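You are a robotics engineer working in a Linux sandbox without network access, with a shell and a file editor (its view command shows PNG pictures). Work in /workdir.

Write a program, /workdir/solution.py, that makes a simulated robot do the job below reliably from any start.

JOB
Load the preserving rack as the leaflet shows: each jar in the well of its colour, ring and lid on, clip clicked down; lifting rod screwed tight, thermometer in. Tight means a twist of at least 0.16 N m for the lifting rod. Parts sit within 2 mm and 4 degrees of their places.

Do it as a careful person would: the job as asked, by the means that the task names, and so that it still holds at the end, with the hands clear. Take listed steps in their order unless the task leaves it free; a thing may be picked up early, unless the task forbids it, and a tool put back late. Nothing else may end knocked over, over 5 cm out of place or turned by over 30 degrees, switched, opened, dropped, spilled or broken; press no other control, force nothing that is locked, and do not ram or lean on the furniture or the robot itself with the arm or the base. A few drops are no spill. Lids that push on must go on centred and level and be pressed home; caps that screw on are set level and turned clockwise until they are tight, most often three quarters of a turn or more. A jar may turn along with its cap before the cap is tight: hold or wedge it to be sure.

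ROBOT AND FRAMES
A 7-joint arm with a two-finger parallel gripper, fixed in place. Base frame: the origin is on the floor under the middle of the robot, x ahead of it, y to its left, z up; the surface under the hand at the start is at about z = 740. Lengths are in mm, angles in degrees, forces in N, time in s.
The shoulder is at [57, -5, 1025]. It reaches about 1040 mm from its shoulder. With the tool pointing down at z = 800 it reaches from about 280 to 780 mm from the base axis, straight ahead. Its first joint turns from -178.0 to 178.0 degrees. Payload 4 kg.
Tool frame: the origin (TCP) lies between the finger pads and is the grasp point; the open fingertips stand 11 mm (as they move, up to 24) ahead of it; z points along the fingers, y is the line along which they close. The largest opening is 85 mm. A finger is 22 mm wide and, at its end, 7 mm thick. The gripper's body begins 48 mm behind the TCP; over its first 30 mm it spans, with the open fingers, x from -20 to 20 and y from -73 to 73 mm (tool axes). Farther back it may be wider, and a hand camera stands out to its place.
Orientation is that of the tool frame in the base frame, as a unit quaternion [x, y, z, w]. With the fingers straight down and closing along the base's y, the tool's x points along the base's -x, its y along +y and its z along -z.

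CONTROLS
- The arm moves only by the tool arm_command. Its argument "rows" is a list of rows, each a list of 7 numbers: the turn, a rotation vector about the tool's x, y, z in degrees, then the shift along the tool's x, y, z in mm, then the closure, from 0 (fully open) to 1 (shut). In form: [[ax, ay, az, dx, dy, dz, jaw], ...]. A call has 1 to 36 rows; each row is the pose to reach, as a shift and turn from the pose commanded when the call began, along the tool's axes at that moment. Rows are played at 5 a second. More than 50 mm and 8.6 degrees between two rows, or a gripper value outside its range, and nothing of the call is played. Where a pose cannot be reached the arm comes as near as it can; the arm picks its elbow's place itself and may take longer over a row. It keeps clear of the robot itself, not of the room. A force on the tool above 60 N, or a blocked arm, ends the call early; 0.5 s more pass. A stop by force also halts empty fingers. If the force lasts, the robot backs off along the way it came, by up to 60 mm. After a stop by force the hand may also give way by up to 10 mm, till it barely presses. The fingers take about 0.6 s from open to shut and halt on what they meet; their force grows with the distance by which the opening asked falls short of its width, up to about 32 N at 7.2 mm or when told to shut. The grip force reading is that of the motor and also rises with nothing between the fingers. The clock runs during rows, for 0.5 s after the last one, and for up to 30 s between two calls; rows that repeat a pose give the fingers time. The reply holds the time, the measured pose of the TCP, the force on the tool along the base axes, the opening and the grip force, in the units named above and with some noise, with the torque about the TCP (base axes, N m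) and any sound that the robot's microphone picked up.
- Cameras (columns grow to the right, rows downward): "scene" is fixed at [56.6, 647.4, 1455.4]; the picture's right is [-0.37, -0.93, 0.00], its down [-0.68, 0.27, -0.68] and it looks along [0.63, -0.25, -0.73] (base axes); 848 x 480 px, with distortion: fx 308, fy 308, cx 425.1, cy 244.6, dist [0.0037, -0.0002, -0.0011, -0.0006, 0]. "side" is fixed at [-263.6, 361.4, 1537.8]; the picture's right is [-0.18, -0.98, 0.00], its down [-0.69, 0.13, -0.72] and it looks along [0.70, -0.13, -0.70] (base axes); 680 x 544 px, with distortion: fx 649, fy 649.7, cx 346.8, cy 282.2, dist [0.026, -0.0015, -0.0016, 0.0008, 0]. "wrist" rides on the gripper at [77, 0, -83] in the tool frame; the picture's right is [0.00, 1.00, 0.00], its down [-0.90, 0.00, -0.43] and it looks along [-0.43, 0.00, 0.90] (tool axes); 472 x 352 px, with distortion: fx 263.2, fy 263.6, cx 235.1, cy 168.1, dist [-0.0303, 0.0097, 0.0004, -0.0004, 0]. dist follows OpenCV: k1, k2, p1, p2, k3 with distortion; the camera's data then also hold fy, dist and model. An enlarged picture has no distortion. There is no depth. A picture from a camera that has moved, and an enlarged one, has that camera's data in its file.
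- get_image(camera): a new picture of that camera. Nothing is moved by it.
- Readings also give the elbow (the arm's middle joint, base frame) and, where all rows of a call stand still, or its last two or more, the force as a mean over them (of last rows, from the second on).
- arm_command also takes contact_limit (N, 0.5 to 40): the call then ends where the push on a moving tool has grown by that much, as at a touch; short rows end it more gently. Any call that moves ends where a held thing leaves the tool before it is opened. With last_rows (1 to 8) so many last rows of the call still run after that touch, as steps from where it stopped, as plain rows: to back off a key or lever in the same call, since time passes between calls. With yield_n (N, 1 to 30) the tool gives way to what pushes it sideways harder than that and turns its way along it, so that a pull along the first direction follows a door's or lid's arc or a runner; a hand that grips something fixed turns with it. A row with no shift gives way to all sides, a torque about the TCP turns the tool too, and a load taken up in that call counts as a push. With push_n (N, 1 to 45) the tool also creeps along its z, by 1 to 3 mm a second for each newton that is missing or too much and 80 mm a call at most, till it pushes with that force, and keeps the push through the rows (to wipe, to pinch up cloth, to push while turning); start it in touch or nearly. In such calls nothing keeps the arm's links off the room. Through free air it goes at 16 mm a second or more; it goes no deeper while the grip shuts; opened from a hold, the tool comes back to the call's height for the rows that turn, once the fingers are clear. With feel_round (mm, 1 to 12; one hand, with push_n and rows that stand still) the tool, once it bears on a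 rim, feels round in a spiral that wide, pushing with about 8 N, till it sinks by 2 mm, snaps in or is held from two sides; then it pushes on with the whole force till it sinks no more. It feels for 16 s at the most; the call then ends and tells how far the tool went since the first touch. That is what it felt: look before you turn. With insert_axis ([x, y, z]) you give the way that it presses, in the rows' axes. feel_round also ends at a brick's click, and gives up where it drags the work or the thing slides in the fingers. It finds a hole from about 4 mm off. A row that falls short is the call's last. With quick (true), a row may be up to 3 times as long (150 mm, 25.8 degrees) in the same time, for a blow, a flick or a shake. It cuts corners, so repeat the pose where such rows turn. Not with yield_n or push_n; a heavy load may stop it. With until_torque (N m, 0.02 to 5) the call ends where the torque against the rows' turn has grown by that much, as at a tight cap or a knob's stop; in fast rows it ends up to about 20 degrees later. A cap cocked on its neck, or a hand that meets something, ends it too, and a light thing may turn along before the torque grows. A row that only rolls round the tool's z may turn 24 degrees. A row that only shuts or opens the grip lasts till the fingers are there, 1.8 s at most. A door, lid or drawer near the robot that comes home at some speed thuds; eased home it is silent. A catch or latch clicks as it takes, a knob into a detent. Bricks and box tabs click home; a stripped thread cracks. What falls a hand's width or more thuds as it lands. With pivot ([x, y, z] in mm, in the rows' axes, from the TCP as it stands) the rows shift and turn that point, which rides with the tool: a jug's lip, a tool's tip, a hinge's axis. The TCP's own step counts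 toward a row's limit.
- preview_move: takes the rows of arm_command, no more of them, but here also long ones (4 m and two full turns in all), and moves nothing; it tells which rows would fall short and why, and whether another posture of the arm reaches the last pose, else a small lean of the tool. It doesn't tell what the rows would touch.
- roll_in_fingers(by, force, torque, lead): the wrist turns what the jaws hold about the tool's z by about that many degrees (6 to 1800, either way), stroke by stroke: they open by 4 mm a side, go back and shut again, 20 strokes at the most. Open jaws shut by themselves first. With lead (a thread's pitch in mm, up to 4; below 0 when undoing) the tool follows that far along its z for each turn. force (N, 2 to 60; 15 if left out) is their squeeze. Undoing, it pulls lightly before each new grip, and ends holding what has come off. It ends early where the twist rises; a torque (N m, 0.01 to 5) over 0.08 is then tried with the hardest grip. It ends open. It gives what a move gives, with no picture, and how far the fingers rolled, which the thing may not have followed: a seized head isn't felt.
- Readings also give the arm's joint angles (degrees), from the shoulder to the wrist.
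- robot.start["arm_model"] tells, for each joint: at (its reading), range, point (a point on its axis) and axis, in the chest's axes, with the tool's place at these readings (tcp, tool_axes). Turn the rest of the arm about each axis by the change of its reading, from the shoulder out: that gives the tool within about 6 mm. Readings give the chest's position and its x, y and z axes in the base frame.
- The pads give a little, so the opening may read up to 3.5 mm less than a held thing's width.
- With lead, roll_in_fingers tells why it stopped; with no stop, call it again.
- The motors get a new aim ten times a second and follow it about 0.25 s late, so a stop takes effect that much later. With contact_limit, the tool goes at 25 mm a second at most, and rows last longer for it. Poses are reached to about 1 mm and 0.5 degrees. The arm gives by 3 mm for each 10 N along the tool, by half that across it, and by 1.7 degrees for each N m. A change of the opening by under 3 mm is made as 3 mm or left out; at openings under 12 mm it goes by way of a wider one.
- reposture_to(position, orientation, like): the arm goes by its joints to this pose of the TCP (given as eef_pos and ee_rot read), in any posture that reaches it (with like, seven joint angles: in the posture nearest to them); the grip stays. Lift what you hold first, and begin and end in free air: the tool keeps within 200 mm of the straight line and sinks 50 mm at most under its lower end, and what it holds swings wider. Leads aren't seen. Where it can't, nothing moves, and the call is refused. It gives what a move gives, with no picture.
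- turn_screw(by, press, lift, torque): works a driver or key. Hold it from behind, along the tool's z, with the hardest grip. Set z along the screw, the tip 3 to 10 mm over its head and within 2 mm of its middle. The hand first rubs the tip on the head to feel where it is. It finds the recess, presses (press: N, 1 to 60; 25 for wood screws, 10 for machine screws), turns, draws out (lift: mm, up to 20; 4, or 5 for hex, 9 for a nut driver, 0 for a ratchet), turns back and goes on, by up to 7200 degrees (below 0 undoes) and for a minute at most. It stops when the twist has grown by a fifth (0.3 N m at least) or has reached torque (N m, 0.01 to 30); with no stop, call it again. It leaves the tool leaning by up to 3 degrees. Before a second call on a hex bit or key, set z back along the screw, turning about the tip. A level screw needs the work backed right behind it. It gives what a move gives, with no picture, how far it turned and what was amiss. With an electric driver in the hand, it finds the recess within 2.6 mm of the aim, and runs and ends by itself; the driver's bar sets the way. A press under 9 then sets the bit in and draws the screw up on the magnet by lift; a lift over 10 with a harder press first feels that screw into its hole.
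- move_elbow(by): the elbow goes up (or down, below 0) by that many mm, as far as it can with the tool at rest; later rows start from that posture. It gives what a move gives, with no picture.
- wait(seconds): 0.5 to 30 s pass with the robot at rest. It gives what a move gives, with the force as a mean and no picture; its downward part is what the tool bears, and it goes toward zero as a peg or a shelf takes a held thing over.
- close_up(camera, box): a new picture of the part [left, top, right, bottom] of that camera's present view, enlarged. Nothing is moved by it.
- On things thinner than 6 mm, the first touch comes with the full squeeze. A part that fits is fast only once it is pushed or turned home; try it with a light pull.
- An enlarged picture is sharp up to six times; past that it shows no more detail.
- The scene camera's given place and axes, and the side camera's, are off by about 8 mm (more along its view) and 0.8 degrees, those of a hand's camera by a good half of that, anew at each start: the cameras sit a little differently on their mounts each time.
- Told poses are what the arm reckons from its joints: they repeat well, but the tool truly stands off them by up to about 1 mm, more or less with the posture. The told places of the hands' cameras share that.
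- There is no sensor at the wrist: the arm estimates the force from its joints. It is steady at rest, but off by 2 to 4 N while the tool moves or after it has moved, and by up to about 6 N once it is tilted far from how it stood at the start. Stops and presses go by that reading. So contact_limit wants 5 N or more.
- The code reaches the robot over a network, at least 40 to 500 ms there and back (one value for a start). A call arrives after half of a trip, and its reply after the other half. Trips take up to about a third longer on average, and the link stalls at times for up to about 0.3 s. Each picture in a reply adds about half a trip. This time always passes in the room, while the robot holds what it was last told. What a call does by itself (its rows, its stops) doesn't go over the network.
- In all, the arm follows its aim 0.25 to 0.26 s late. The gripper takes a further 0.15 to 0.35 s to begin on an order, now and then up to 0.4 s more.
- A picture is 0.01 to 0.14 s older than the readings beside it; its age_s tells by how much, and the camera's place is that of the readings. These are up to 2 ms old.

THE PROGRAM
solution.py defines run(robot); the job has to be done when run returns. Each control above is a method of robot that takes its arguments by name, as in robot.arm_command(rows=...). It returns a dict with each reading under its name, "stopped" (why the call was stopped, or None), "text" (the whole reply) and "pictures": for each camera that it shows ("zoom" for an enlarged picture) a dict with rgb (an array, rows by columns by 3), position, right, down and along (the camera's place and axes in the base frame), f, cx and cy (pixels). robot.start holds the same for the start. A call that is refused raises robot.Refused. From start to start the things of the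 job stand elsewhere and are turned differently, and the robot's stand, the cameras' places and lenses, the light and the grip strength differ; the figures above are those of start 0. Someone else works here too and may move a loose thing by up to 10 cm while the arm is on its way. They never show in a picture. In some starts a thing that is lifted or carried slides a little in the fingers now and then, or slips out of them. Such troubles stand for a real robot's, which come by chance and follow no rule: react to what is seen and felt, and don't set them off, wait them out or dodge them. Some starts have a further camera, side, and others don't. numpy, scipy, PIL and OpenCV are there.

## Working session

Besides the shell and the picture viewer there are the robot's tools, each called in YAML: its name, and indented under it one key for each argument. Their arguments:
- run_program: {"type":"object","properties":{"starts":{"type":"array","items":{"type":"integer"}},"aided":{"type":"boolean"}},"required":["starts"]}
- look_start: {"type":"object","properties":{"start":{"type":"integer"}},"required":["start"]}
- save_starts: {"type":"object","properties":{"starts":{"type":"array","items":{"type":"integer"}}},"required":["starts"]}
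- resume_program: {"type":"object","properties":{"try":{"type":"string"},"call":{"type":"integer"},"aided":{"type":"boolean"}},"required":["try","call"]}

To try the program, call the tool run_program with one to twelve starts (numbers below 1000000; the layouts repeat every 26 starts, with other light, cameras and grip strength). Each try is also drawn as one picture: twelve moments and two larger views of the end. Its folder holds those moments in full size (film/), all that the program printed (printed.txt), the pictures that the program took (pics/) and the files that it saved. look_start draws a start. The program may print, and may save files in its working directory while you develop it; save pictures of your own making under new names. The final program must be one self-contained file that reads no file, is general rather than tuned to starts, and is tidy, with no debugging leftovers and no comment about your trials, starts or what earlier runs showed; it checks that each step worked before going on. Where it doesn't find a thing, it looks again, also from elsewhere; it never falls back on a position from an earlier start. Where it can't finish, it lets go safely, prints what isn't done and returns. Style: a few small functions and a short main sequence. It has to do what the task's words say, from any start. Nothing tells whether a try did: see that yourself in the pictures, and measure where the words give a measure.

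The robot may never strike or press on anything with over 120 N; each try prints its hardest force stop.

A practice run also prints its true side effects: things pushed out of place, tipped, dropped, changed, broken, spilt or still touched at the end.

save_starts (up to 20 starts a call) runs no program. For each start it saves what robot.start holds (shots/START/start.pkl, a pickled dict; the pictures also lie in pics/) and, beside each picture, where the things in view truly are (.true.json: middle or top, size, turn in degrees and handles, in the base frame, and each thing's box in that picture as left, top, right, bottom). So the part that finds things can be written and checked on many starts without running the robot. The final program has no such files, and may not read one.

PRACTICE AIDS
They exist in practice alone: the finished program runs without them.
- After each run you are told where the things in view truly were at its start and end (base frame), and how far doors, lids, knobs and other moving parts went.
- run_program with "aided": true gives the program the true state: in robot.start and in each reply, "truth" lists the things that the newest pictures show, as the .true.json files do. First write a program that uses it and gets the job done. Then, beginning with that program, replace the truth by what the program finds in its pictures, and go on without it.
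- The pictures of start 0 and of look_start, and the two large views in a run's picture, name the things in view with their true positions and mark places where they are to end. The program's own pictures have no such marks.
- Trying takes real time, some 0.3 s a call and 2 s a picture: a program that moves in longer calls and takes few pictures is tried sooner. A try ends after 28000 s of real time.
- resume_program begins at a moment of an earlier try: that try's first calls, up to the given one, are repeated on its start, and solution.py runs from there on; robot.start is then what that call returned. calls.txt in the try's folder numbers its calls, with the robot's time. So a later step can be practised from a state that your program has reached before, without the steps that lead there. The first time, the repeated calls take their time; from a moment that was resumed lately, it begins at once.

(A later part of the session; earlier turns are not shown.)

```bash
cd /workdir; ls; wc -l src/*.py; cat src/a_base.py src/b_arm.py
```

```text
cal0.py
dev.py
dl.py
ed.py
g1.py
g2.py
g3.py
geo.py
head.txt
kin0.py
lay.py
lg.sh
lib.py
log.txt
mk.sh
mock.py
mont.py
pics
runs
sh.py
shots
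showlog.py
slides.py
smoke.sh
solution.py
src
src_v25
src_v31
src_v32
start0
t1.py
t10.py
t11.py
t12.py
t13.py
t14.py
t15.py
t16.py
t17.py
t18.py
t2.py
t3.py
t4.py
t5.py
t6.py
t7.py
t8.py
t9.py
tmp
top.py
vz.py
xlib.py
xp.py
   90 src/a_base.py
  236 src/b_arm.py
  257 src/c_parts.py
  237 src/d_see.py
  182 src/e_bench.py
  364 src/f_hand.py
  269 src/g_job.py
   44 src/x_collect.py
  102 src/x_dev.py
   15 src/x_run.py
    7 src/x_survey.py
   14 src/x_t.py
 1817 total
"""Loads the preserving rack: jars, rings, lids, clips, lifting rod and thermometer.

Lengths are in mm and angles in degrees. A pose is a 4 x 4 matrix in the base frame.
"""
import itertools
from dataclasses import dataclass, field

import cv2
import numpy as np
from scipy.spatial import cKDTree
from scipy.spatial.transform import Rotation

TABLE = 740.0
X, Y, Z = np.eye(3)


class Trouble(Exception):
    """A step did not work."""


class Misfit(Trouble):
    """A planned move won't do after all; nothing has been touched."""


# ---------------------------------------------------------------- geometry

def unit(v):
    return v / np.maximum(np.linalg.norm(v, axis=-1, keepdims=True), 1e-9)


def heading(angle):
    a = np.radians(angle)
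    return np.stack([np.cos(a), np.sin(a), 0 * a], -1)


def bearing(v):
    return np.degrees(np.arctan2(v[1], v[0]))


def wrap(angle, period=360):
    return (angle + period / 2) % period - period / 2


def between(u, v):
    return np.degrees(np.arccos(np.clip(unit(u) @ unit(v), -1, 1)))


def apart(p, q):
    """Distance as seen from above."""
    return np.linalg.norm((p - q)[..., :2], axis=-1)


def shift(v):
    pose = np.eye(4)
    pose[:3, 3] = v
    return pose


def turn(vector):
    pose = np.eye(4)
    pose[:3, :3] = Rotation.from_rotvec(np.array(vector, float), degrees=True).as_matrix()
    return pose


def turn_of(pose):
    return Rotation.from_matrix(pose[:3, :3]).as_rotvec(degrees=True)


def swing(u, v):
    """The least turn that takes direction u to direction v."""
    return turn(unit(np.cross(u, v)) * between(u, v))


def at(pose):
    return pose[:3, 3]


def carry(pose, points):
    return np.asarray(points, float) @ pose[:3, :3].T + at(pose)


def flat(place, angle=0.0):
    return shift(place) @ turn(Z * angle)


def about(point, rotation):
    return shift(point) @ rotation @ shift(-point)


inverse = np.linalg.inv


# ---------------------------------------------------------------- the arm

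SHOULDER = np.array([60.0, 0.0, 1025.0])
UPPER_ARM, FOREARM, HAND = 420.8, 314.4, 309.5
WIDE = 85.0
DOWN = turn(X * 180)


def tool(place, facing, tilt=0.0):
    """The hand pointing down, its camera toward `facing`, its fingers tilted that way."""
    return flat(place, facing) @ turn(-Y * tilt) @ DOWN


def radial(place):
    """Distance and bearing of a place from the shoulder."""
    return apart(place, SHOULDER), bearing(place - SHOULDER)


def polar(distance, angle, height):
    return SHOULDER * [1, 1, 0] + distance * heading(angle) + Z * height


def wrist_angles(pose):
    """Joints 4 to 7 with the elbow up, or None where the pose is out of reach."""
    wrist = at(pose) - HAND * pose[:3, 2] - SHOULDER
    cosine = (wrist @ wrist - UPPER_ARM ** 2 - FOREARM ** 2) / (2 * UPPER_ARM * FOREARM)
    if not -0.79 < cosine < 0.975:
        return None
    elbow = np.arccos(cosine)
    pitch = (np.arctan2(np.hypot(*wrist[:2]), wrist[2]) + elbow
             - np.arctan2(FOREARM * np.sin(elbow), UPPER_ARM + FOREARM * cosine))
    forearm = turn(Z * bearing(wrist)) @ turn(Y * np.degrees(pitch))
    m = forearm[:3, :3].T @ pose[:3, :3] @ np.diag([-1, -1, 1])
    q5, q6 = -bearing(m[:, 2]), between(m[:, 2], Z)
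    q7 = -bearing(m[2] * [-1, 1, 1])
    if abs(q5) > 115:
        q5, q6, q7 = wrap(q5 + 180), -q6, wrap(q7 + 180)
    return (np.degrees(elbow), q5, q6, q7) if abs(q6) < 110 else None


def strain(pose):
    """How awkward a pose is for the arm: 0 is easy, infinite is out of reach."""
    angles = wrist_angles(pose)
    if angles is None:
        return np.inf
    q4, q5, q6, q7 = angles
    excess = [(28 - q4) / 12, (q4 - 130) / 15, (abs(q5) - 75) / 30, min(25 - q6, 40) / 15,
              (q6 - 95) / 15, (abs(q7) - 125) / 25]
    return np.maximum(excess, 0).sum() + abs(q7) / 400


def fingertip(opening):
    """How far the fingertips stand ahead of the TCP."""
    return np.sqrt(57 ** 2 - max(opening / 2 - 6.3, 0) ** 2) - 32.8


def hand_boxes(opening):
    """Low and high corners of boxes round the half of the hand with y > 0, pads first."""
    t, h = fingertip(opening), opening / 2
    return np.array([
        [(-11, h, t - 6), (11, h + 7.5, t)], [(-11, h, t - 24), (11, h + 14, t - 6)],
        [(-14, h, t - 38), (14, h + 22, t - 24)], [(-20, h, t - 62), (20, h + 34, t - 38)],
        [(-20, 0, -105), (20, max(h + 34, 66), min(t - 62, -48))], [(-38, 0, -145), (38, 42, -82)],
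        [(-46, 0, -360), (46, 46, -145)], [(-56, 0, -124), (-30, 18, -85)],
        [(38, 0, -130), (98, 16, -84)], [(30, 0, -169), (77, 46, -142)]], float)


def corners(boxes):
    picks = np.array(list(itertools.product((0, 1), repeat=3)))
    return boxes[:, picks, [0, 1, 2]]


def box_gap(points, boxes):
    gaps = np.maximum(boxes[:, 0] - points[:, None], points[:, None] - boxes[:, 1]).max(2)
    return gaps.min(initial=100.0)


def hand_gap(pose, opening, obstacles):
    """Room between the hand and the nearest of the obstacle points."""
    local = carry(inverse(pose), obstacles)
    local[:, 1] = abs(local[:, 1])
    near = (abs(local[:, 0]) < 130) & (local[:, 1] < 110) & (local[:, 2] < 60)
    return box_gap(local[near], hand_boxes(opening))


def hand_bottom(pose, opening):
    points = corners(hand_boxes(opening)).reshape(-1, 3)
    return carry(pose, np.vstack([points, points * [1, -1, 1]]))[:, 2].min()


def to_polar(pose, roll_hint):
    """Distance, bearing, height, the fingers' lean and their roll, as seen from the shoulder."""
    distance, angle = radial(at(pose))
    local = turn(-Z * angle) @ pose
    lean = swing(-Z, local[:3, 2])
    roll = bearing((inverse(lean) @ local)[:3, 0])
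    return np.array([distance, angle, pose[2, 3], *turn_of(lean)[:2],
                     roll_hint + wrap(roll - roll_hint)])


def from_polar(c):
    return flat(polar(*c[:3]), c[1]) @ turn([c[3], c[4], 0]) @ turn(Z * c[5]) @ DOWN


def sampled(waypoints, pace):
    """Poses along polar waypoints, at most `pace` times a row's limits apart."""
    poses = []
    for a, b in zip(waypoints, waypoints[1:]):
        d = abs(b - a)
        length = np.linalg.norm([d[0], np.radians(d[1]) * max(a[0], b[0]), d[2]])
        angle = np.hypot(np.hypot(d[3], d[4]), max(d[1], abs(b[1] - a[1] + b[5] - a[5])))
        count = int(np.ceil(max(length / 45, angle / 7.2) / pace - 0.01))
        poses += [from_polar(a + (b - a) * (i + 1) / count) for i in range(count)]
    return poses or [from_polar(waypoints[-1])]


def routes(a, b, pace):
    """Ways between two polar poses, from the most direct to the highest."""
    for level in TABLE + np.array([0, 130, 170, 220, 270, 330]):
        raised = [np.r_[c[:2], max(c[2], level), c[3:]] for c in (a, b)]
        drawn_in = [np.r_[min(c[0], 540), c[1:3], 0, 0, c[5]] for c in raised]
        for via in (raised, [raised[0], *drawn_in, raised[1]], drawn_in):
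            yield sampled([a, *via, b], pace)


class Arm:
    """Moves the hand and keeps the latest readings."""

    def __init__(self, robot):
        self.robot = robot
        self.reading = robot.start
        self.opening = min(robot.start["width"], WIDE)
        self.load = None
        self.snaps = 0

    @property
    def pose(self):
        rotation = Rotation.from_quat(self.reading["ee_rot"]).as_rotvec(degrees=True)
        return shift(self.reading["eef_pos"]) @ turn(rotation)

    @property
    def width(self):
        return self.reading["width"]

    @property
    def is_holding(self):
        return self.width > self.opening + 0.7

    def call(self, control, **arguments):
        self.reading = {**self.reading, **getattr(self.robot, control)(**arguments)}
        self.snaps += "snap" in self.reading["text"]
        return self.reading

    def rows(self, start, poses):
        rows, last = [], np.zeros(3)
        for step in (inverse(start) @ pose for pose in poses):
            short = turn_of(step)
            last = min(short, short - 360 * unit(short), key=lambda v: np.linalg.norm(v - last))
            rows.append([*last.tolist(), *at(step).tolist(), 1 - self.opening / WIDE])
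        return rows

    def follow(self, poses, **limits):
        """Plays the poses; tells whether something stopped the arm."""
        start = self.pose
        for i in range(0, len(poses), 36):
            if self.call("arm_command", rows=self.rows(start, poses[i:i + 36]), **limits)["stopped"]:
                return True
            start = poses[i:i + 36][-1]
        return False

    def line(self, goal, step=20.0, **limits):
        start = self.pose
        change = inverse(start) @ goal
        count = int(max(np.linalg.norm(at(change)) / step, np.linalg.norm(turn_of(change)) / 6)) + 1
        return self.follow([start @ shift(at(change) * s) @ turn(turn_of(change) * s)
                            for s in np.arange(1, count + 1) / count], **limits)

    def nudge(self, way, **limits):
        return self.line(shift(way) @ self.pose, **limits)

    def grip(self, opening):
        self.opening = float(np.clip(opening, 0, WIDE))
        self.follow([self.pose] * 4)

    def can_follow(self, poses):
        picks = np.unique(np.linspace(0, len(poses) - 1, 36).round().astype(int))
        rows = self.rows(self.pose, [poses[i] for i in picks])
        try:
            return "would fall short" not in self.robot.preview_move(rows=rows)["text"]
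        except self.robot.Refused:
            return False

    def room(self, pose, obstacles):
        """Room round the hand and its load at a pose."""
        opening = max(self.opening, self.width)
        gap = min(hand_gap(pose, opening, obstacles), hand_bottom(pose, opening) - TABLE)
        if self.load:
            held, box = pose @ self.load.pose, self.load.bounds[None]
            gap = min(gap, box_gap(carry(inverse(held), obstacles), box),
                      carry(held, corners(box)[0])[:, 2].min() - TABLE)
        return gap

    def plan(self, goal, obstacles, then=()):
        """A free path to the goal from which the poses in `then` can be reached, or None."""
        if wrist_angles(goal) is None:
            return None
        margin = min(22, self.room(self.pose, obstacles) - 2, self.room(goal, obstacles) - 2)

        def is_free(path):
            return all(map(wrist_angles, path[3:])) and all(self.room(p, obstacles) > margin for p in path)

        start, roll = to_polar(self.pose, self.reading["joint angles"][6]), wrist_angles(goal)[3]
        for roll in [r for r in (roll, roll - 360, roll + 360) if abs(r) < 200]:
            paths = filter(is_free, routes(start, to_polar(goal, roll), 0.7 if self.load else 1))
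            for path in itertools.islice(paths, 4):
                if self.can_follow([*path, *then]):
                    return path
        return None

    def straighten(self):
        """Brings the arm into its plain, elbow-up posture, high over the table."""
        angle = np.clip(radial(at(self.pose))[1], -80, 80)
        goal = tool(polar(450, angle, TABLE + 290), angle)
        q4, _, q6, _ = wrist_angles(goal)
        self.call("reposture_to", position=at(goal).tolist(),
                  orientation=Rotation.from_matrix(goal[:3, :3]).as_quat().tolist(),
                  like=[float(q) for q in (angle, 180 - q4 - q6, 0, q4, 0, q6, 0)])

    def travel(self, goal, obstacles, then=()):
        path = self.plan(goal, obstacles, then)
        if path is None:
            raise Misfit("no free way for the arm")
        if self.follow(path):
            raise Trouble("the arm was stopped on its way")
```

```bash
cd /workdir; cat src/c_parts.py src/d_see.py
```

```text
# ---------------------------------------------------------------- shapes of the things
# An edge is a row of 12 numbers: point, tangent, a direction to the outside, and the tint
# (weights of log red, green and blue) in which the inside stands out from the outside.

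LIGHT = np.array([0.5, 0.4, 0.1])
WARM = np.array([0.7, 0.0, -0.7])
PALE = np.array([0.9, 0.2, -0.5])
BLACK = -0.35 * LIGHT
SHADE = np.array([0.1, -0.2, -0.9])
RED = np.array([0.7, -0.7, 0.0])
COLOURS = {"purple": np.array([0.6, -0.78, 0.18]), "green": np.array([0.25, 0.55, -0.8]),
           "orange": np.array([0.65, 0.11, -0.76]), "yellow": np.array([0.46, 0.35, -0.81])}
BLUE = np.array([-0.18, 0.0, 0.18])
WELLS = {"purple": 45, "green": 135, "orange": 225, "yellow": 315}
WELL_CIRCLE, TUBE = 66.5, np.array([88.0, 0.0, 52.0])
RAIL_END = 95.0
CLIP_HALF = [(11, 19), (16, 9), (27, 9), (28.7, 6.5), (28.7, -10.5), (27.3, -14.2), (30.7, -18.8)]
CLIP_LINE = np.array([(-x, 0, z) for x, z in CLIP_HALF[::-1]] + [(x, 0, z) for x, z in CLIP_HALF])


def edges(points, tangents, outward, tint):
    return np.hstack(np.broadcast_arrays(points, tangents, outward, tint)).astype(float)


def circle(centre, radius, tint, count=32, side=1):
    out = heading(np.arange(count) * 360 / count)
    return edges(centre + radius * out, np.cross(Z, out), side * out, tint)


def band(centre, inner, outer, tint, count=32):
    return np.vstack([circle(centre, outer, tint, count), circle(centre, inner, tint, count, -1)])


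def segment(a, b, outward, tint, count):
    a, b = np.array(a, float), np.array(b, float)
    return edges(a + np.outer((np.arange(count) + 0.5) / count, b - a), unit(b - a), outward, tint)


def rectangle(length, width, z, tint, count=10):
    ends = [np.array([x * length / 2, y * width / 2, z]) for x, y in ((1, 1), (-1, 1), (-1, -1), (1, -1))]
    return np.vstack([segment(a, b, unit(np.cross(b - a, Z)), tint, count)
                      for a, b in zip(ends, ends[1:] + ends[:1])])


def flanks(eye, radius, low, high, tint, count):
    """The two sides of a cylinder round z as seen from the eye."""
    spread = np.degrees(np.arccos(min(1.0, radius / np.hypot(*eye[:2]))))
    sides = heading(bearing(eye) + np.array([spread, -spread]))
    return np.vstack([segment(radius * s + Z * low, radius * s + Z * high, s, tint, count) for s in sides])


def rim(eye, radius, z, facing, tint, count=32):
    """The part of a cylinder's end that lies on its outline; `facing` is 1 at the top, else -1."""
    e = circle(Z * z, radius, tint, count)
    sight = eye - e[:, :3]
    keep = ((sight * e[:, 6:9]).sum(1) > 0) != (sight[:, 2] * facing > 0)
    e[:, 6:9] += facing * Z
    return e[keep]


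def jar_outline(eye, tint):
    """The coloured part; from the side also the glass mouth, which tells one end from the other."""
    parts = [rim(eye, 24.5, 47, 1, tint), rim(eye, 24.4, 3.5, -1, tint)]
    if np.hypot(*eye[:2]) > 0.15 * abs(eye[2]) + 24:
        parts.append(flanks(eye, 24.5, 3.5, 47, tint, 5))
    if np.hypot(*eye[:2]) > 1.7 * abs(eye[2] - 32):
        parts.append(rim(eye, 22, 64, 1, 1.5 * WARM, 16))
    return np.vstack(parts)


def ring_outline(eye):
    ring = band(Z, 22.5, 26.6, RED)
    tab = [segment((28, y, 1), (36, y, 1), Y * y, 1.1 * RED, 4) for y in (-6, 6)]
    return np.vstack([ring[ring[:, 0] < 25.8], *tab, segment((36.5, -6, 1), (36.5, 6, 1), X, 1.1 * RED, 4)])


def lid_outline(eye):
    return band(Z * 12, 23.4, 26.6, LIGHT)


def clip_outline(eye):
    """From its side a clip shows its bright cut edge, from above the outline of its strip."""
    parts = []
    for a, b in zip(CLIP_LINE, CLIP_LINE[1:]):
        normal, count = unit(np.cross(b - a, Y)), int(np.linalg.norm(b - a) / 5) + 1
        for s in (1, -1):
            if abs(eye[1]) > abs(eye[2]):
                offset = Y * 8 * np.sign(eye[1]) + 0.6 * s * normal
                parts.append(segment(a + offset, b + offset, s * normal, LIGHT, count))
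            elif normal @ unit(eye - a) * np.sign(eye[2]) > 0.3 and min(a[2], b[2]) > -11:
                parts.append(segment(a + Y * 8 * s, b + Y * 8 * s, Y * s, PALE, 2 * count))
    for s in (1, -1):
        if abs(eye[1]) < abs(eye[2]):
            x, z = (30.7, -18.8) if eye[0] * s > 40 or eye[2] < 0 else (28.3, 8)
            parts.append(segment((x * s, -7, z), (x * s, 7, z), X * s, PALE, 8))
    return np.vstack(parts)


def rod_outline(eye):
    return np.vstack([flanks(eye, 3.7, -118, -18, PALE, 20), flanks(eye, 15.4, -7, 8, BLACK, 4),
                      rim(eye, 12.5, 13, 1, BLACK), rim(eye, 3, -125, -1, PALE, 8)])


def thermometer_outline(eye):
    return np.vstack([flanks(eye, 2.75, -98, -22, PALE, 18), flanks(eye, 19.3, -3, 4, WARM, 4),
                      rim(eye, 19.3, 6.5, 1, WARM), rim(eye, 1, -107.5, -1, PALE, 8)])


def rod_tip(eye):
    """Held upright over the table, the rod shows its dark shaft and its brass thread."""
    return np.vstack([flanks(eye, 3.7, -110, -65, SHADE, 12), rim(eye, 3.7, -112, -1, -WARM, 16),
                      flanks(eye, 3.7, -123, -113, WARM, 4), rim(eye, 3.5, -125, -1, WARM, 16)])


def thermometer_tip(eye):
    return np.vstack([flanks(eye, 2.75, -100, -48, SHADE, 14), rim(eye, 1.2, -108.5, -1, 1.1 * SHADE, 12)])


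def rack_outline(eye):
    wells = [band(WELL_CIRCLE * heading(WELLS[c]) + Z * 18, 25.5, 31, COLOURS[c], 12) for c in WELLS]
    return np.vstack([*wells, circle(Z * 7, 105, PALE, 24)])


def rack_marks(eye):
    """The rack's dark holes, which show its place more sharply than its wells do."""
    outer = [97.1 * heading(a) for a in range(0, 360, 10)]
    inner = [25 * heading(a) for a in range(0, 360, 45)]
    return np.vstack([circle(p + Z * 7, 2, -LIGHT, 6) for p in outer + inner])


def leaflet_outline(eye):
    sides = [segment((0, 211 * s, 2), (20, 211 * s, 37), Y * s, PALE, 6) for s in (1, -1)]
    return np.vstack([segment((0, -211, 2), (0, 211, 2), -X, PALE, 30), *sides])


def grid(corner, *sides, pitch=5.0):
    """Points over the line, face or block that the sides span."""
    spans = [np.outer(np.linspace(0, 1, int(np.linalg.norm(s) / pitch) + 2), s) for s in sides]
    return np.array([corner + sum(p) for p in itertools.product(*spans)])


def drum(centre, radius, low, high):
    """Points over the side and the ends of a cylinder."""
    rings = [(radius, z) for z in np.linspace(low, high, int((high - low) / 6) + 2)]
    rings += [(r, z) for r in np.arange(radius - 8, 0, -8) for z in (low, high)]
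    return np.vstack([circle(centre + Z * z, r, Z, int(r * 1.3) + 4)[:, :3] for r, z in rings])


@dataclass
class Pinch:
    """Where the fingers can close on a thing, in its own frame."""
    place: np.ndarray
    across: np.ndarray
    width: float
    depth: float                        # how far below the place the fingertips go
    room: float                         # how much wider the fingers open
    cost: float = 0.0


@dataclass(eq=False)
class Kind:
    """What a kind of thing looks like, how it may lie on the table and where it can be held."""
    name: str
    outline: callable
    body: np.ndarray
    rests: tuple = (np.eye(4),)
    turns: range = range(1)             # the headings that a search tries
    pitch: float = 1.0                  # the search's grid
    probe: tuple = (1.5, 2.0)           # how far inside and outside of an edge it compares
    colours: tuple = ("grey",)
    twins: range = range(1)             # turns about its z that leave it the same
    sure: float = 0.68                  # the match from which it counts as found at first sight
    pinches: list = ()

    def headings(self, rest):
        return range(1) if self.twins is ROUND and rest[2, 2] > 0.9 else self.turns


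def stick_pinches(head, shaft):
    """Best near the head, where the weight is."""
    return [Pinch(O, X, head, 6, 12, 1)] + [
        Pinch(-Z * down, X, shaft, depth, 2 * depth, cost)
        for down, depth, cost in ((30, 6, 0), (48, 6, 1.5), (70, 6, 3), (27, 4, 3), (92, 4, 6))]


def clip_pinches():
    """Across the legs, between a corner and the far foot, and across the strip."""
    foot = CLIP_LINE[0]
    return ([Pinch(Z * 2, X, 60, 6.3, room, cost) for room, cost in ((16, 0), (8, 1))]
            + [Pinch((c + foot) / 2, unit(c - foot), np.linalg.norm(c - foot) + 1, 6.3, 13, 3)
               for c in (np.array([28.2, 0, 8]), np.array([11, 0, 19]))]
            + [Pinch(place, Y, 16, 6, 10, 2) for place in (Z * 15, X * 28 - Z * 9)])


O = np.zeros(3)
ROUND = range(0, 360, 15)
STICK = dict(turns=range(0, 360, 3), pitch=1.5, probe=(2.7, 3), twins=ROUND)
PLANK = dict(turns=range(0, 180, 4), pitch=3.0, probe=(5, 6), colours=("orange", "yellow"))
JARS = {c: Kind(f"{c} jar", lambda eye, c=c: jar_outline(eye, 0.85 * COLOURS[c] + 0.15 * WARM),
                np.vstack([drum(O, 25, 0, 50), drum(O, 27, 50, 56), drum(O, 22.5, 56, 64)]),
                (np.eye(4), shift(Z * 25.2) @ turn(Y * 88)), range(0, 360, 10), 2.5, (11, 7), (c,), ROUND, 0.5,
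                [Pinch(Z * z, X, 53, 10, room, cost)
                 for z, room, cost in ((46, 20, 0), (30, 20, 0.5), (46, 10, 1), (30, 10, 1.5))])
        for c in WELLS}
RING = Kind("ring", ring_outline, np.vstack([circle(Z, 26.6, Z)[:, :3], grid(X * 27 - Y * 6, X * 9.5, Y * 12)]),
            (np.eye(4), shift(Z * 15)), range(0, 360, 10), 1.25, colours=("orange", "purple"),
            pinches=[Pinch(X * 39, Y, 11, -1.8, 8)]
            + [Pinch(24.5 * way, way, 5, -1.8, 9, 2) for way in heading(np.arange(60, 301, 30))])
LID = Kind("lid", lid_outline, drum(O, 27, 0, 12), turns=ROUND, twins=ROUND,
           pinches=[Pinch(Z * 6, X, 53.5, 3.5, room, cost) for room, cost in ((16.5, 0), (8.5, 1))])
CLIP = Kind("clip", clip_outline,
            np.vstack([grid(a - Y * 8, b - a, Y * 16, pitch=6) for a, b in zip(CLIP_LINE, CLIP_LINE[1:])]),
            (shift(Z * 19), shift(Z * 8) @ turn(X * 90), shift(Z * 19.5) @ turn(X * 180)), range(0, 360, 4),
            probe=(0.6, 2.2), twins=range(0, 360, 180), pinches=clip_pinches())
ROD = Kind("lifting rod", rod_outline, np.vstack([drum(O, 4, -125, -14), drum(O, 15.5, -14, 13)]),
           (shift(Z * 15.8) @ turn(Y * 84.5),), pinches=stick_pinches(31, 8), **STICK)
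THERMOMETER = Kind("thermometer", thermometer_outline, np.vstack([drum(O, 3, -107.5, -6), drum(O, 21, -6, 6)]),
                   (shift(Z * 20.6) @ turn(Y * 80),), pinches=stick_pinches(42, 6), **STICK)
STICKS = ROD, THERMOMETER
RACK = Kind("rack", rack_outline,
            np.vstack([drum(O, 105, 6, 7), drum(O, 10.5, 7, 26), drum(TUBE * [1, 1, 0], 7, 7, 52)]
                      + [circle(WELL_CIRCLE * heading(a) + Z * 23, 30, Z)[:, :3] for a in WELLS.values()]),
            turns=range(0, 360, 4), pitch=2.0, probe=(2.5, 4), colours=("grey", *COLOURS))
BOARD = Kind("ring board", lambda eye: rectangle(192, 152, 3, WARM),
             np.vstack([grid(np.array([-96, -76, 6]), X * 192, Y * 152, pitch=7)]
                       + [grid(np.array([-RAIL_END, y - 2.75, 15]), X * 2 * RAIL_END, Y * 5.5, pitch=6)
                          for y in (-55, -30, 30, 55)]), **PLANK)
STAND = Kind("stand", lambda eye: rectangle(140, 80, 3, WARM),
             np.vstack([grid(np.array([-70, -40, 6]), X * 140, Y * 80), drum(X * 30, 16, 6, 40),
                        drum(-X * 30, 16, 6, 40)]), **PLANK)
LEAFLET = Kind("leaflet", leaflet_outline,
               np.vstack([grid(-Y * 212, Y * 424, np.array([152, 0, 274]), pitch=9),
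                          grid(-Y * 212 + Z * 3, Y * 424, X * 165, pitch=12)]),
               turns=range(-90, 120, 2), pitch=4.0, probe=(5, 8))


@dataclass(eq=False)
class Thing:
    kind: Kind
    pose: np.ndarray
    match: float = 1.0                  # the share of its edges that the pictures bear out
    views: list = field(default_factory=list)
    seated: bool = False

    @property
    def place(self):
        return at(self.pose)

    @property
    def points(self):
        return carry(self.pose, self.kind.body)

    @property
    def bounds(self):
        return np.array([self.kind.body.min(0), self.kind.body.max(0)])


# ---------------------------------------------------------------- seeing

LEVEL, FREE = (20, 20, 0, 0, 0, 10), (20, 20, 4, 4, 4, 10)      # how freely a fit shifts and turns a thing


def camera_pose(picture):
    pose = shift(picture["position"])
    pose[:3, :3] = np.transpose([picture[axis] for axis in ("right", "down", "along")])
    return pose


class View:
    """An undistorted picture in log colours, blank where the fingers hide the scene."""

    def __init__(self, picture, hand, opening, correction):
        self.told = camera_pose(picture)
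        self.pose = self.told @ correction
        self.focal, self.middle = picture["f"], np.array([picture["cx"], picture["cy"]])
        self.colours = np.log(cv2.GaussianBlur(np.float32(picture["rgb"]), (0, 0), 0.6) + 12)
        for box in corners(hand_boxes(opening)[:4]):
            for side in (1, -1):
                self.hide(carry(hand, box * [1, side, 1]))

    @property
    def eye(self):
        return at(self.pose)

    def project(self, points):
        local = (points - self.eye) @ self.pose[:3, :3]
        return local[..., :2] / np.maximum(local[..., 2:], 1) * self.focal + self.middle

    def hide(self, points):
        outline = cv2.convexHull(np.int32(self.project(points).clip(-20000, 20000)))
        cv2.fillConvexPoly(self.colours, outline, [np.nan] * 3)

    def sample(self, points):
        """Colours at a two-dimensional array of points."""
        return cv2.remap(self.colours, np.float32(self.project(points)), None, cv2.INTER_LINEAR,
                         borderValue=[np.nan] * 3)

    def ground(self, pixels, height):
        rays = np.c_[(pixels - self.middle) / self.focal, np.ones(len(pixels))] @ self.pose[:3, :3].T
        return self.eye + rays * (height - self.eye[2]) / np.minimum(rays[:, 2:], -0.3)

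    def field(self, height, pitch):
        """A level grid of points that covers the picture."""
        rows, columns = self.colours.shape[:2]
        seen = self.ground(np.array([(0, 0), (columns, 0), (0, rows), (columns, rows)]), height)
        xs, ys = (np.arange(seen[:, i].min(), seen[:, i].max(), pitch) for i in (0, 1))
        return np.stack(np.broadcast_arrays(xs[None], ys[:, None], height), -1)


def placed_edges(outline, pose, eye):
    """Points, outward directions square to the line of sight, and tints of a thing's edges."""
    e = outline(carry(inverse(pose), eye))
    points, tangents, outward = carry(pose, e[:, :3]), e[:, 3:6] @ pose[:3, :3].T, e[:, 6:9] @ pose[:3, :3].T
    normals = unit(np.cross(tangents, points - eye))
    return points, normals * np.sign((normals * outward).sum(1, keepdims=True)), e[:, 9:]


def edge_offsets(view, outline, pose, reach, lenient=False):
    """For each edge point in view: how far out and how plainly the picture has that edge.

    A lenient look takes any change of colour for an edge, whatever the thing lies on.
    """
    points, normals, tints = placed_edges(outline, pose, view.eye)
    pixel = np.linalg.norm(at(pose) - view.eye) / view.focal
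    gap = max(0.9 * pixel, reach / 6, 0.3)
    count = int(np.ceil(3 * max(reach, 2 * pixel) / gap))
    steps = np.arange(-count - 3, count + 4) * gap / 3
    profile = view.sample(points[:, None] + steps[:, None] * normals[:, None])
    change, steps = profile[:, :-6] - profile[:, 6:], steps[3:-3]
    contrast = (change * tints[:, None]).sum(2)
    if lenient:
        contrast = np.maximum(contrast, 0.3 * np.linalg.norm(change, axis=2))
    seen = np.isfinite(contrast).all(1)
    contrast = contrast[seen]
    best = (np.tanh(2 * contrast) * (1 - 0.4 * (steps / steps[-1]) ** 2) + 0.5 * contrast).argmax(1)
    peak = np.maximum(contrast - 0.7 * contrast[np.arange(len(best)), best, None], 0)
    peak *= abs(steps - steps[best, None]) < 1.1 * gap
    offsets = ((peak + 1e-9) * steps).sum(1) / (peak + 1e-9).sum(1)
    plain = np.clip(contrast[np.arange(len(best)), best] / 0.12 - 0.25, 0, 1)
    return points[seen], normals[seen], offsets, plain, np.full(len(best), pixel), tints[seen, 0]


def motion_rows(frame, points, normals):
    """How each edge moves outward with a shift along and a turn about the frame's axes."""
    return np.hstack([normals @ frame[:3, :3], np.radians(np.cross(points - at(frame), normals)) @ frame[:3, :3]])


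def robust_step(rows, offsets, weights, slack, scale):
    rows = rows * slack
    step = np.zeros(rows.shape[1])
    for _ in range(6):
        w = weights / (1 + ((rows @ step - offsets) / scale) ** 2) / scale ** 2
        step = np.linalg.solve(rows.T @ (rows * w[:, None]) + 4 * np.eye(len(step)), rows.T @ (w * offsets))
    return step * slack


def small_move(step):
    return shift(step[:3]) @ turn(step[3:6])


def level_frame(pose):
    """Upright axes at a thing, x along its length."""
    along = pose[:3, 0] if abs(pose[2, 0]) < 0.7 else pose[:3, 2]
    return flat(at(pose), bearing(along))


def fit(kind, pose, views, reach=5.0, slack=LEVEL, frame=None, outline=None, lenient=False):
    """The thing drawn onto its edges in the views. Blur may swell the edges by about a pixel."""
    slack, outline = np.r_[slack, 0.5], outline or kind.outline
    for reach in (reach, reach, *np.geomspace(reach, min(reach, 1.5), 4)):
        found = [edge_offsets(view, outline, pose, reach, lenient) for view in views]
        points, normals, offsets, plain, pixel, groups = map(np.concatenate, zip(*found))
        axes = level_frame(pose) if frame is None else frame
        rows, tolerance = np.c_[motion_rows(axes, points, normals), pixel], 0.4 + 0.7 * pixel
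        step = robust_step(rows, offsets, plain, slack, np.maximum(tolerance / 2, reach / 3))
        pose = axes @ small_move(step) @ inverse(axes) @ pose
    agree = plain * (abs(rows @ step - offsets) < tolerance)
    names, counts = np.unique(outline(carry(inverse(pose), views[0].eye))[:, 9], return_counts=True)
    shares = [agree[groups == n].sum() / max((groups == n).sum(), 0.6 * c) for n, c in zip(names, counts)]
    return Thing(kind, pose, np.prod(shares) ** (1 / len(shares)), views)


def colour_names(thing):
    """The names that fit the colour just inside the thing's upper edges."""
    samples = [np.full(3, np.nan)]
    for view in thing.views:
        points, normals, _ = placed_edges(thing.kind.outline, thing.pose, view.eye)
        inside = (points - thing.kind.probe[0] * normals)[points[:, 2] > np.median(points[:, 2]) - 3]
        samples += [c - c.mean() for c in view.sample(inside[None])[0]]
    hue = np.nanmedian(samples, 0) if np.isfinite(samples).any() else O
    nearest = min(COLOURS, key=lambda c: between(hue, COLOURS[c]))
    return {name for name, fits in (("grey", np.linalg.norm(hue) < 0.26),
                                    (nearest, hue @ COLOURS[nearest] > 0.15)) if fits}


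def guesses(kind, rest, view, count):
    """The likeliest poses of a kind of thing in one view, by trying all places and headings."""
    points, normals, tints = placed_edges(kind.outline, rest, Z * 1e4 + X)
    keep = np.linspace(0, len(points) - 1, min(len(points), 56)).astype(int)
    points, normals, tints = points[keep], normals[keep], tints[keep]
    places = view.field(TABLE + np.median(points[:, 2]), kind.pitch)
    colours, (height, width) = view.sample(places), places.shape[:2]
    pad = int((np.hypot(*points.T[:2]).max() + 10) / kind.pitch)
    layers = {}
    for tint in set(map(tuple, tints)):
        level = np.pad((colours @ tint - 4 * sum(tint)) * 40 + 128, pad, constant_values=np.nan).clip(1, 254)
        layers[tint] = np.uint8(np.nan_to_num(level, nan=0)), np.uint8(np.nan_to_num(level, nan=255))
    best, angles = np.zeros((height, width), np.uint8), np.zeros((height, width), np.int16)
    cap = 9
    for angle in kind.headings(rest):
        inner, outer = ((carry(turn(Z * angle), points + d * normals)[:, :2] / kind.pitch).round().astype(int)
                        + pad for d in (-kind.probe[0], kind.probe[1]))
        total = np.zeros((height, width), np.uint16)
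        for (ax, ay), (bx, by), tint in zip(inner, outer, map(tuple, tints)):
            step = cv2.subtract(layers[tint][0][ay:ay + height, ax:ax + width],
                                layers[tint][1][by:by + height, bx:bx + width])
            total += cv2.threshold(step, cap, cap, cv2.THRESH_TRUNC)[1]
        total = cv2.convertScaleAbs(total, alpha=100 / cap / len(points))
        angles[total > best] = angle
        best = cv2.max(best, total)
    found = []
    for _ in range(count):
        _, score, _, (x, y) = cv2.minMaxLoc(best)
        if score > 45:
            found.append((score, flat(places[y, x] * [1, 1, 0] + Z * TABLE, angles[y, x]) @ rest))
        cv2.circle(best, (x, y), int(18 / kind.pitch), 0, -1)
    return found


def calibrate(rack, views):
    """The true seat of the hand camera, as a correction, and the rack's pose along with it."""
    pose, correction = rack.pose, np.eye(4)
    slack = np.array([10, 10, 0, 0, 0, 3, 5, 5, 5, 1, 1, 1])
    for outline, reach in [(rack_outline, r) for r in (10, 10, 6, 3, 2)] + [(rack_marks, 1.2)] * 3:
        found, rows = [edge_offsets(v, outline, pose, reach) for v in views], []
        for view, (points, normals, *_) in zip(views, found):
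            rows.append(np.hstack([motion_rows(pose, points, normals), -motion_rows(view.pose, points, normals)]))
        _, _, offsets, plain, *_ = map(np.concatenate, zip(*found))
        step = robust_step(np.vstack(rows), offsets, plain, slack, reach / 3)
        pose, correction = pose @ small_move(step), correction @ small_move(step[6:])
        for view in views:
            view.pose = view.told @ correction
    return correction, Thing(RACK, pose, np.mean(plain * (abs(offsets) < 1)))


def colour_cast(views):
    """How the colour of the table, the bluest thing in the views, differs from its plain blue."""
    colours = np.vstack([view.colours[::8, ::8].reshape(-1, 3) for view in views])
    table = np.median(colours[colours @ WARM < np.nanpercentile(colours @ WARM, 35)], 0)
    return table - table.mean() - BLUE


def table_outline(views, known=None):
    """The convex outline of the blue table top, as far as it is known and seen."""
    points = [] if known is None else [known[:, 0]]
    for view in views:
        blue = cv2.erode(np.uint8(view.colours @ WARM < -0.14), np.ones((7, 7)))
        points.append(view.ground(np.argwhere(blue[::4, ::4])[:, ::-1] * 4, TABLE)[:, :2])
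    return cv2.convexHull(np.float32(np.vstack(points)))


def depth_in(outline, place):
    return cv2.pointPolygonTest(outline, (float(place[0]), float(place[1])), True)


def seeing(views, place):
    return [v for v in views if np.isfinite(v.sample(place[None, None])).all()]


def locate(kind, views, allowed, count, astray=False, lifts=(0,)):
    """Things of a kind in the views at places that are allowed, the best first.

    Things that are astray may lie askew on top of others, and so be lifted.
    """
    rests = [shift(Z * lift) @ rest for lift in lifts for rest in kind.rests]
    hints = [g for view in views for rest in rests for g in guesses(kind, rest, view, count + 2)]
    tried, found = [], []
    for _, pose in sorted(hints, key=lambda g: -g[0]):
        is_new = not any(np.allclose(pose, p, rtol=0, atol=[0.2, 0.2, 0.2, 4]) for p in tried)
        if len(tried) < 10 * (count + len(rests)) and allowed(at(pose)) and is_new:
            tried.append(pose)
            level = fit(kind, pose, seeing(views, at(pose)) or views, 2 * kind.pitch + 3)
            found.append(level)
            for lenient, doubt in ((False, 0.05), (True, 0.15)) if astray and level.match < 0.85 else ():
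                found.append(fit(kind, pose, level.views, 2 * kind.pitch + 3, FREE, lenient=lenient))
                found[-1].match -= doubt
    things = []
    for thing in sorted(found, key=lambda t: -t.match):
        if (allowed(thing.place) and all(apart(thing.place, t.place) > 25 for t in things)
                and colour_names(thing) & set(kind.colours)):
            things.append(thing)
    return things
```

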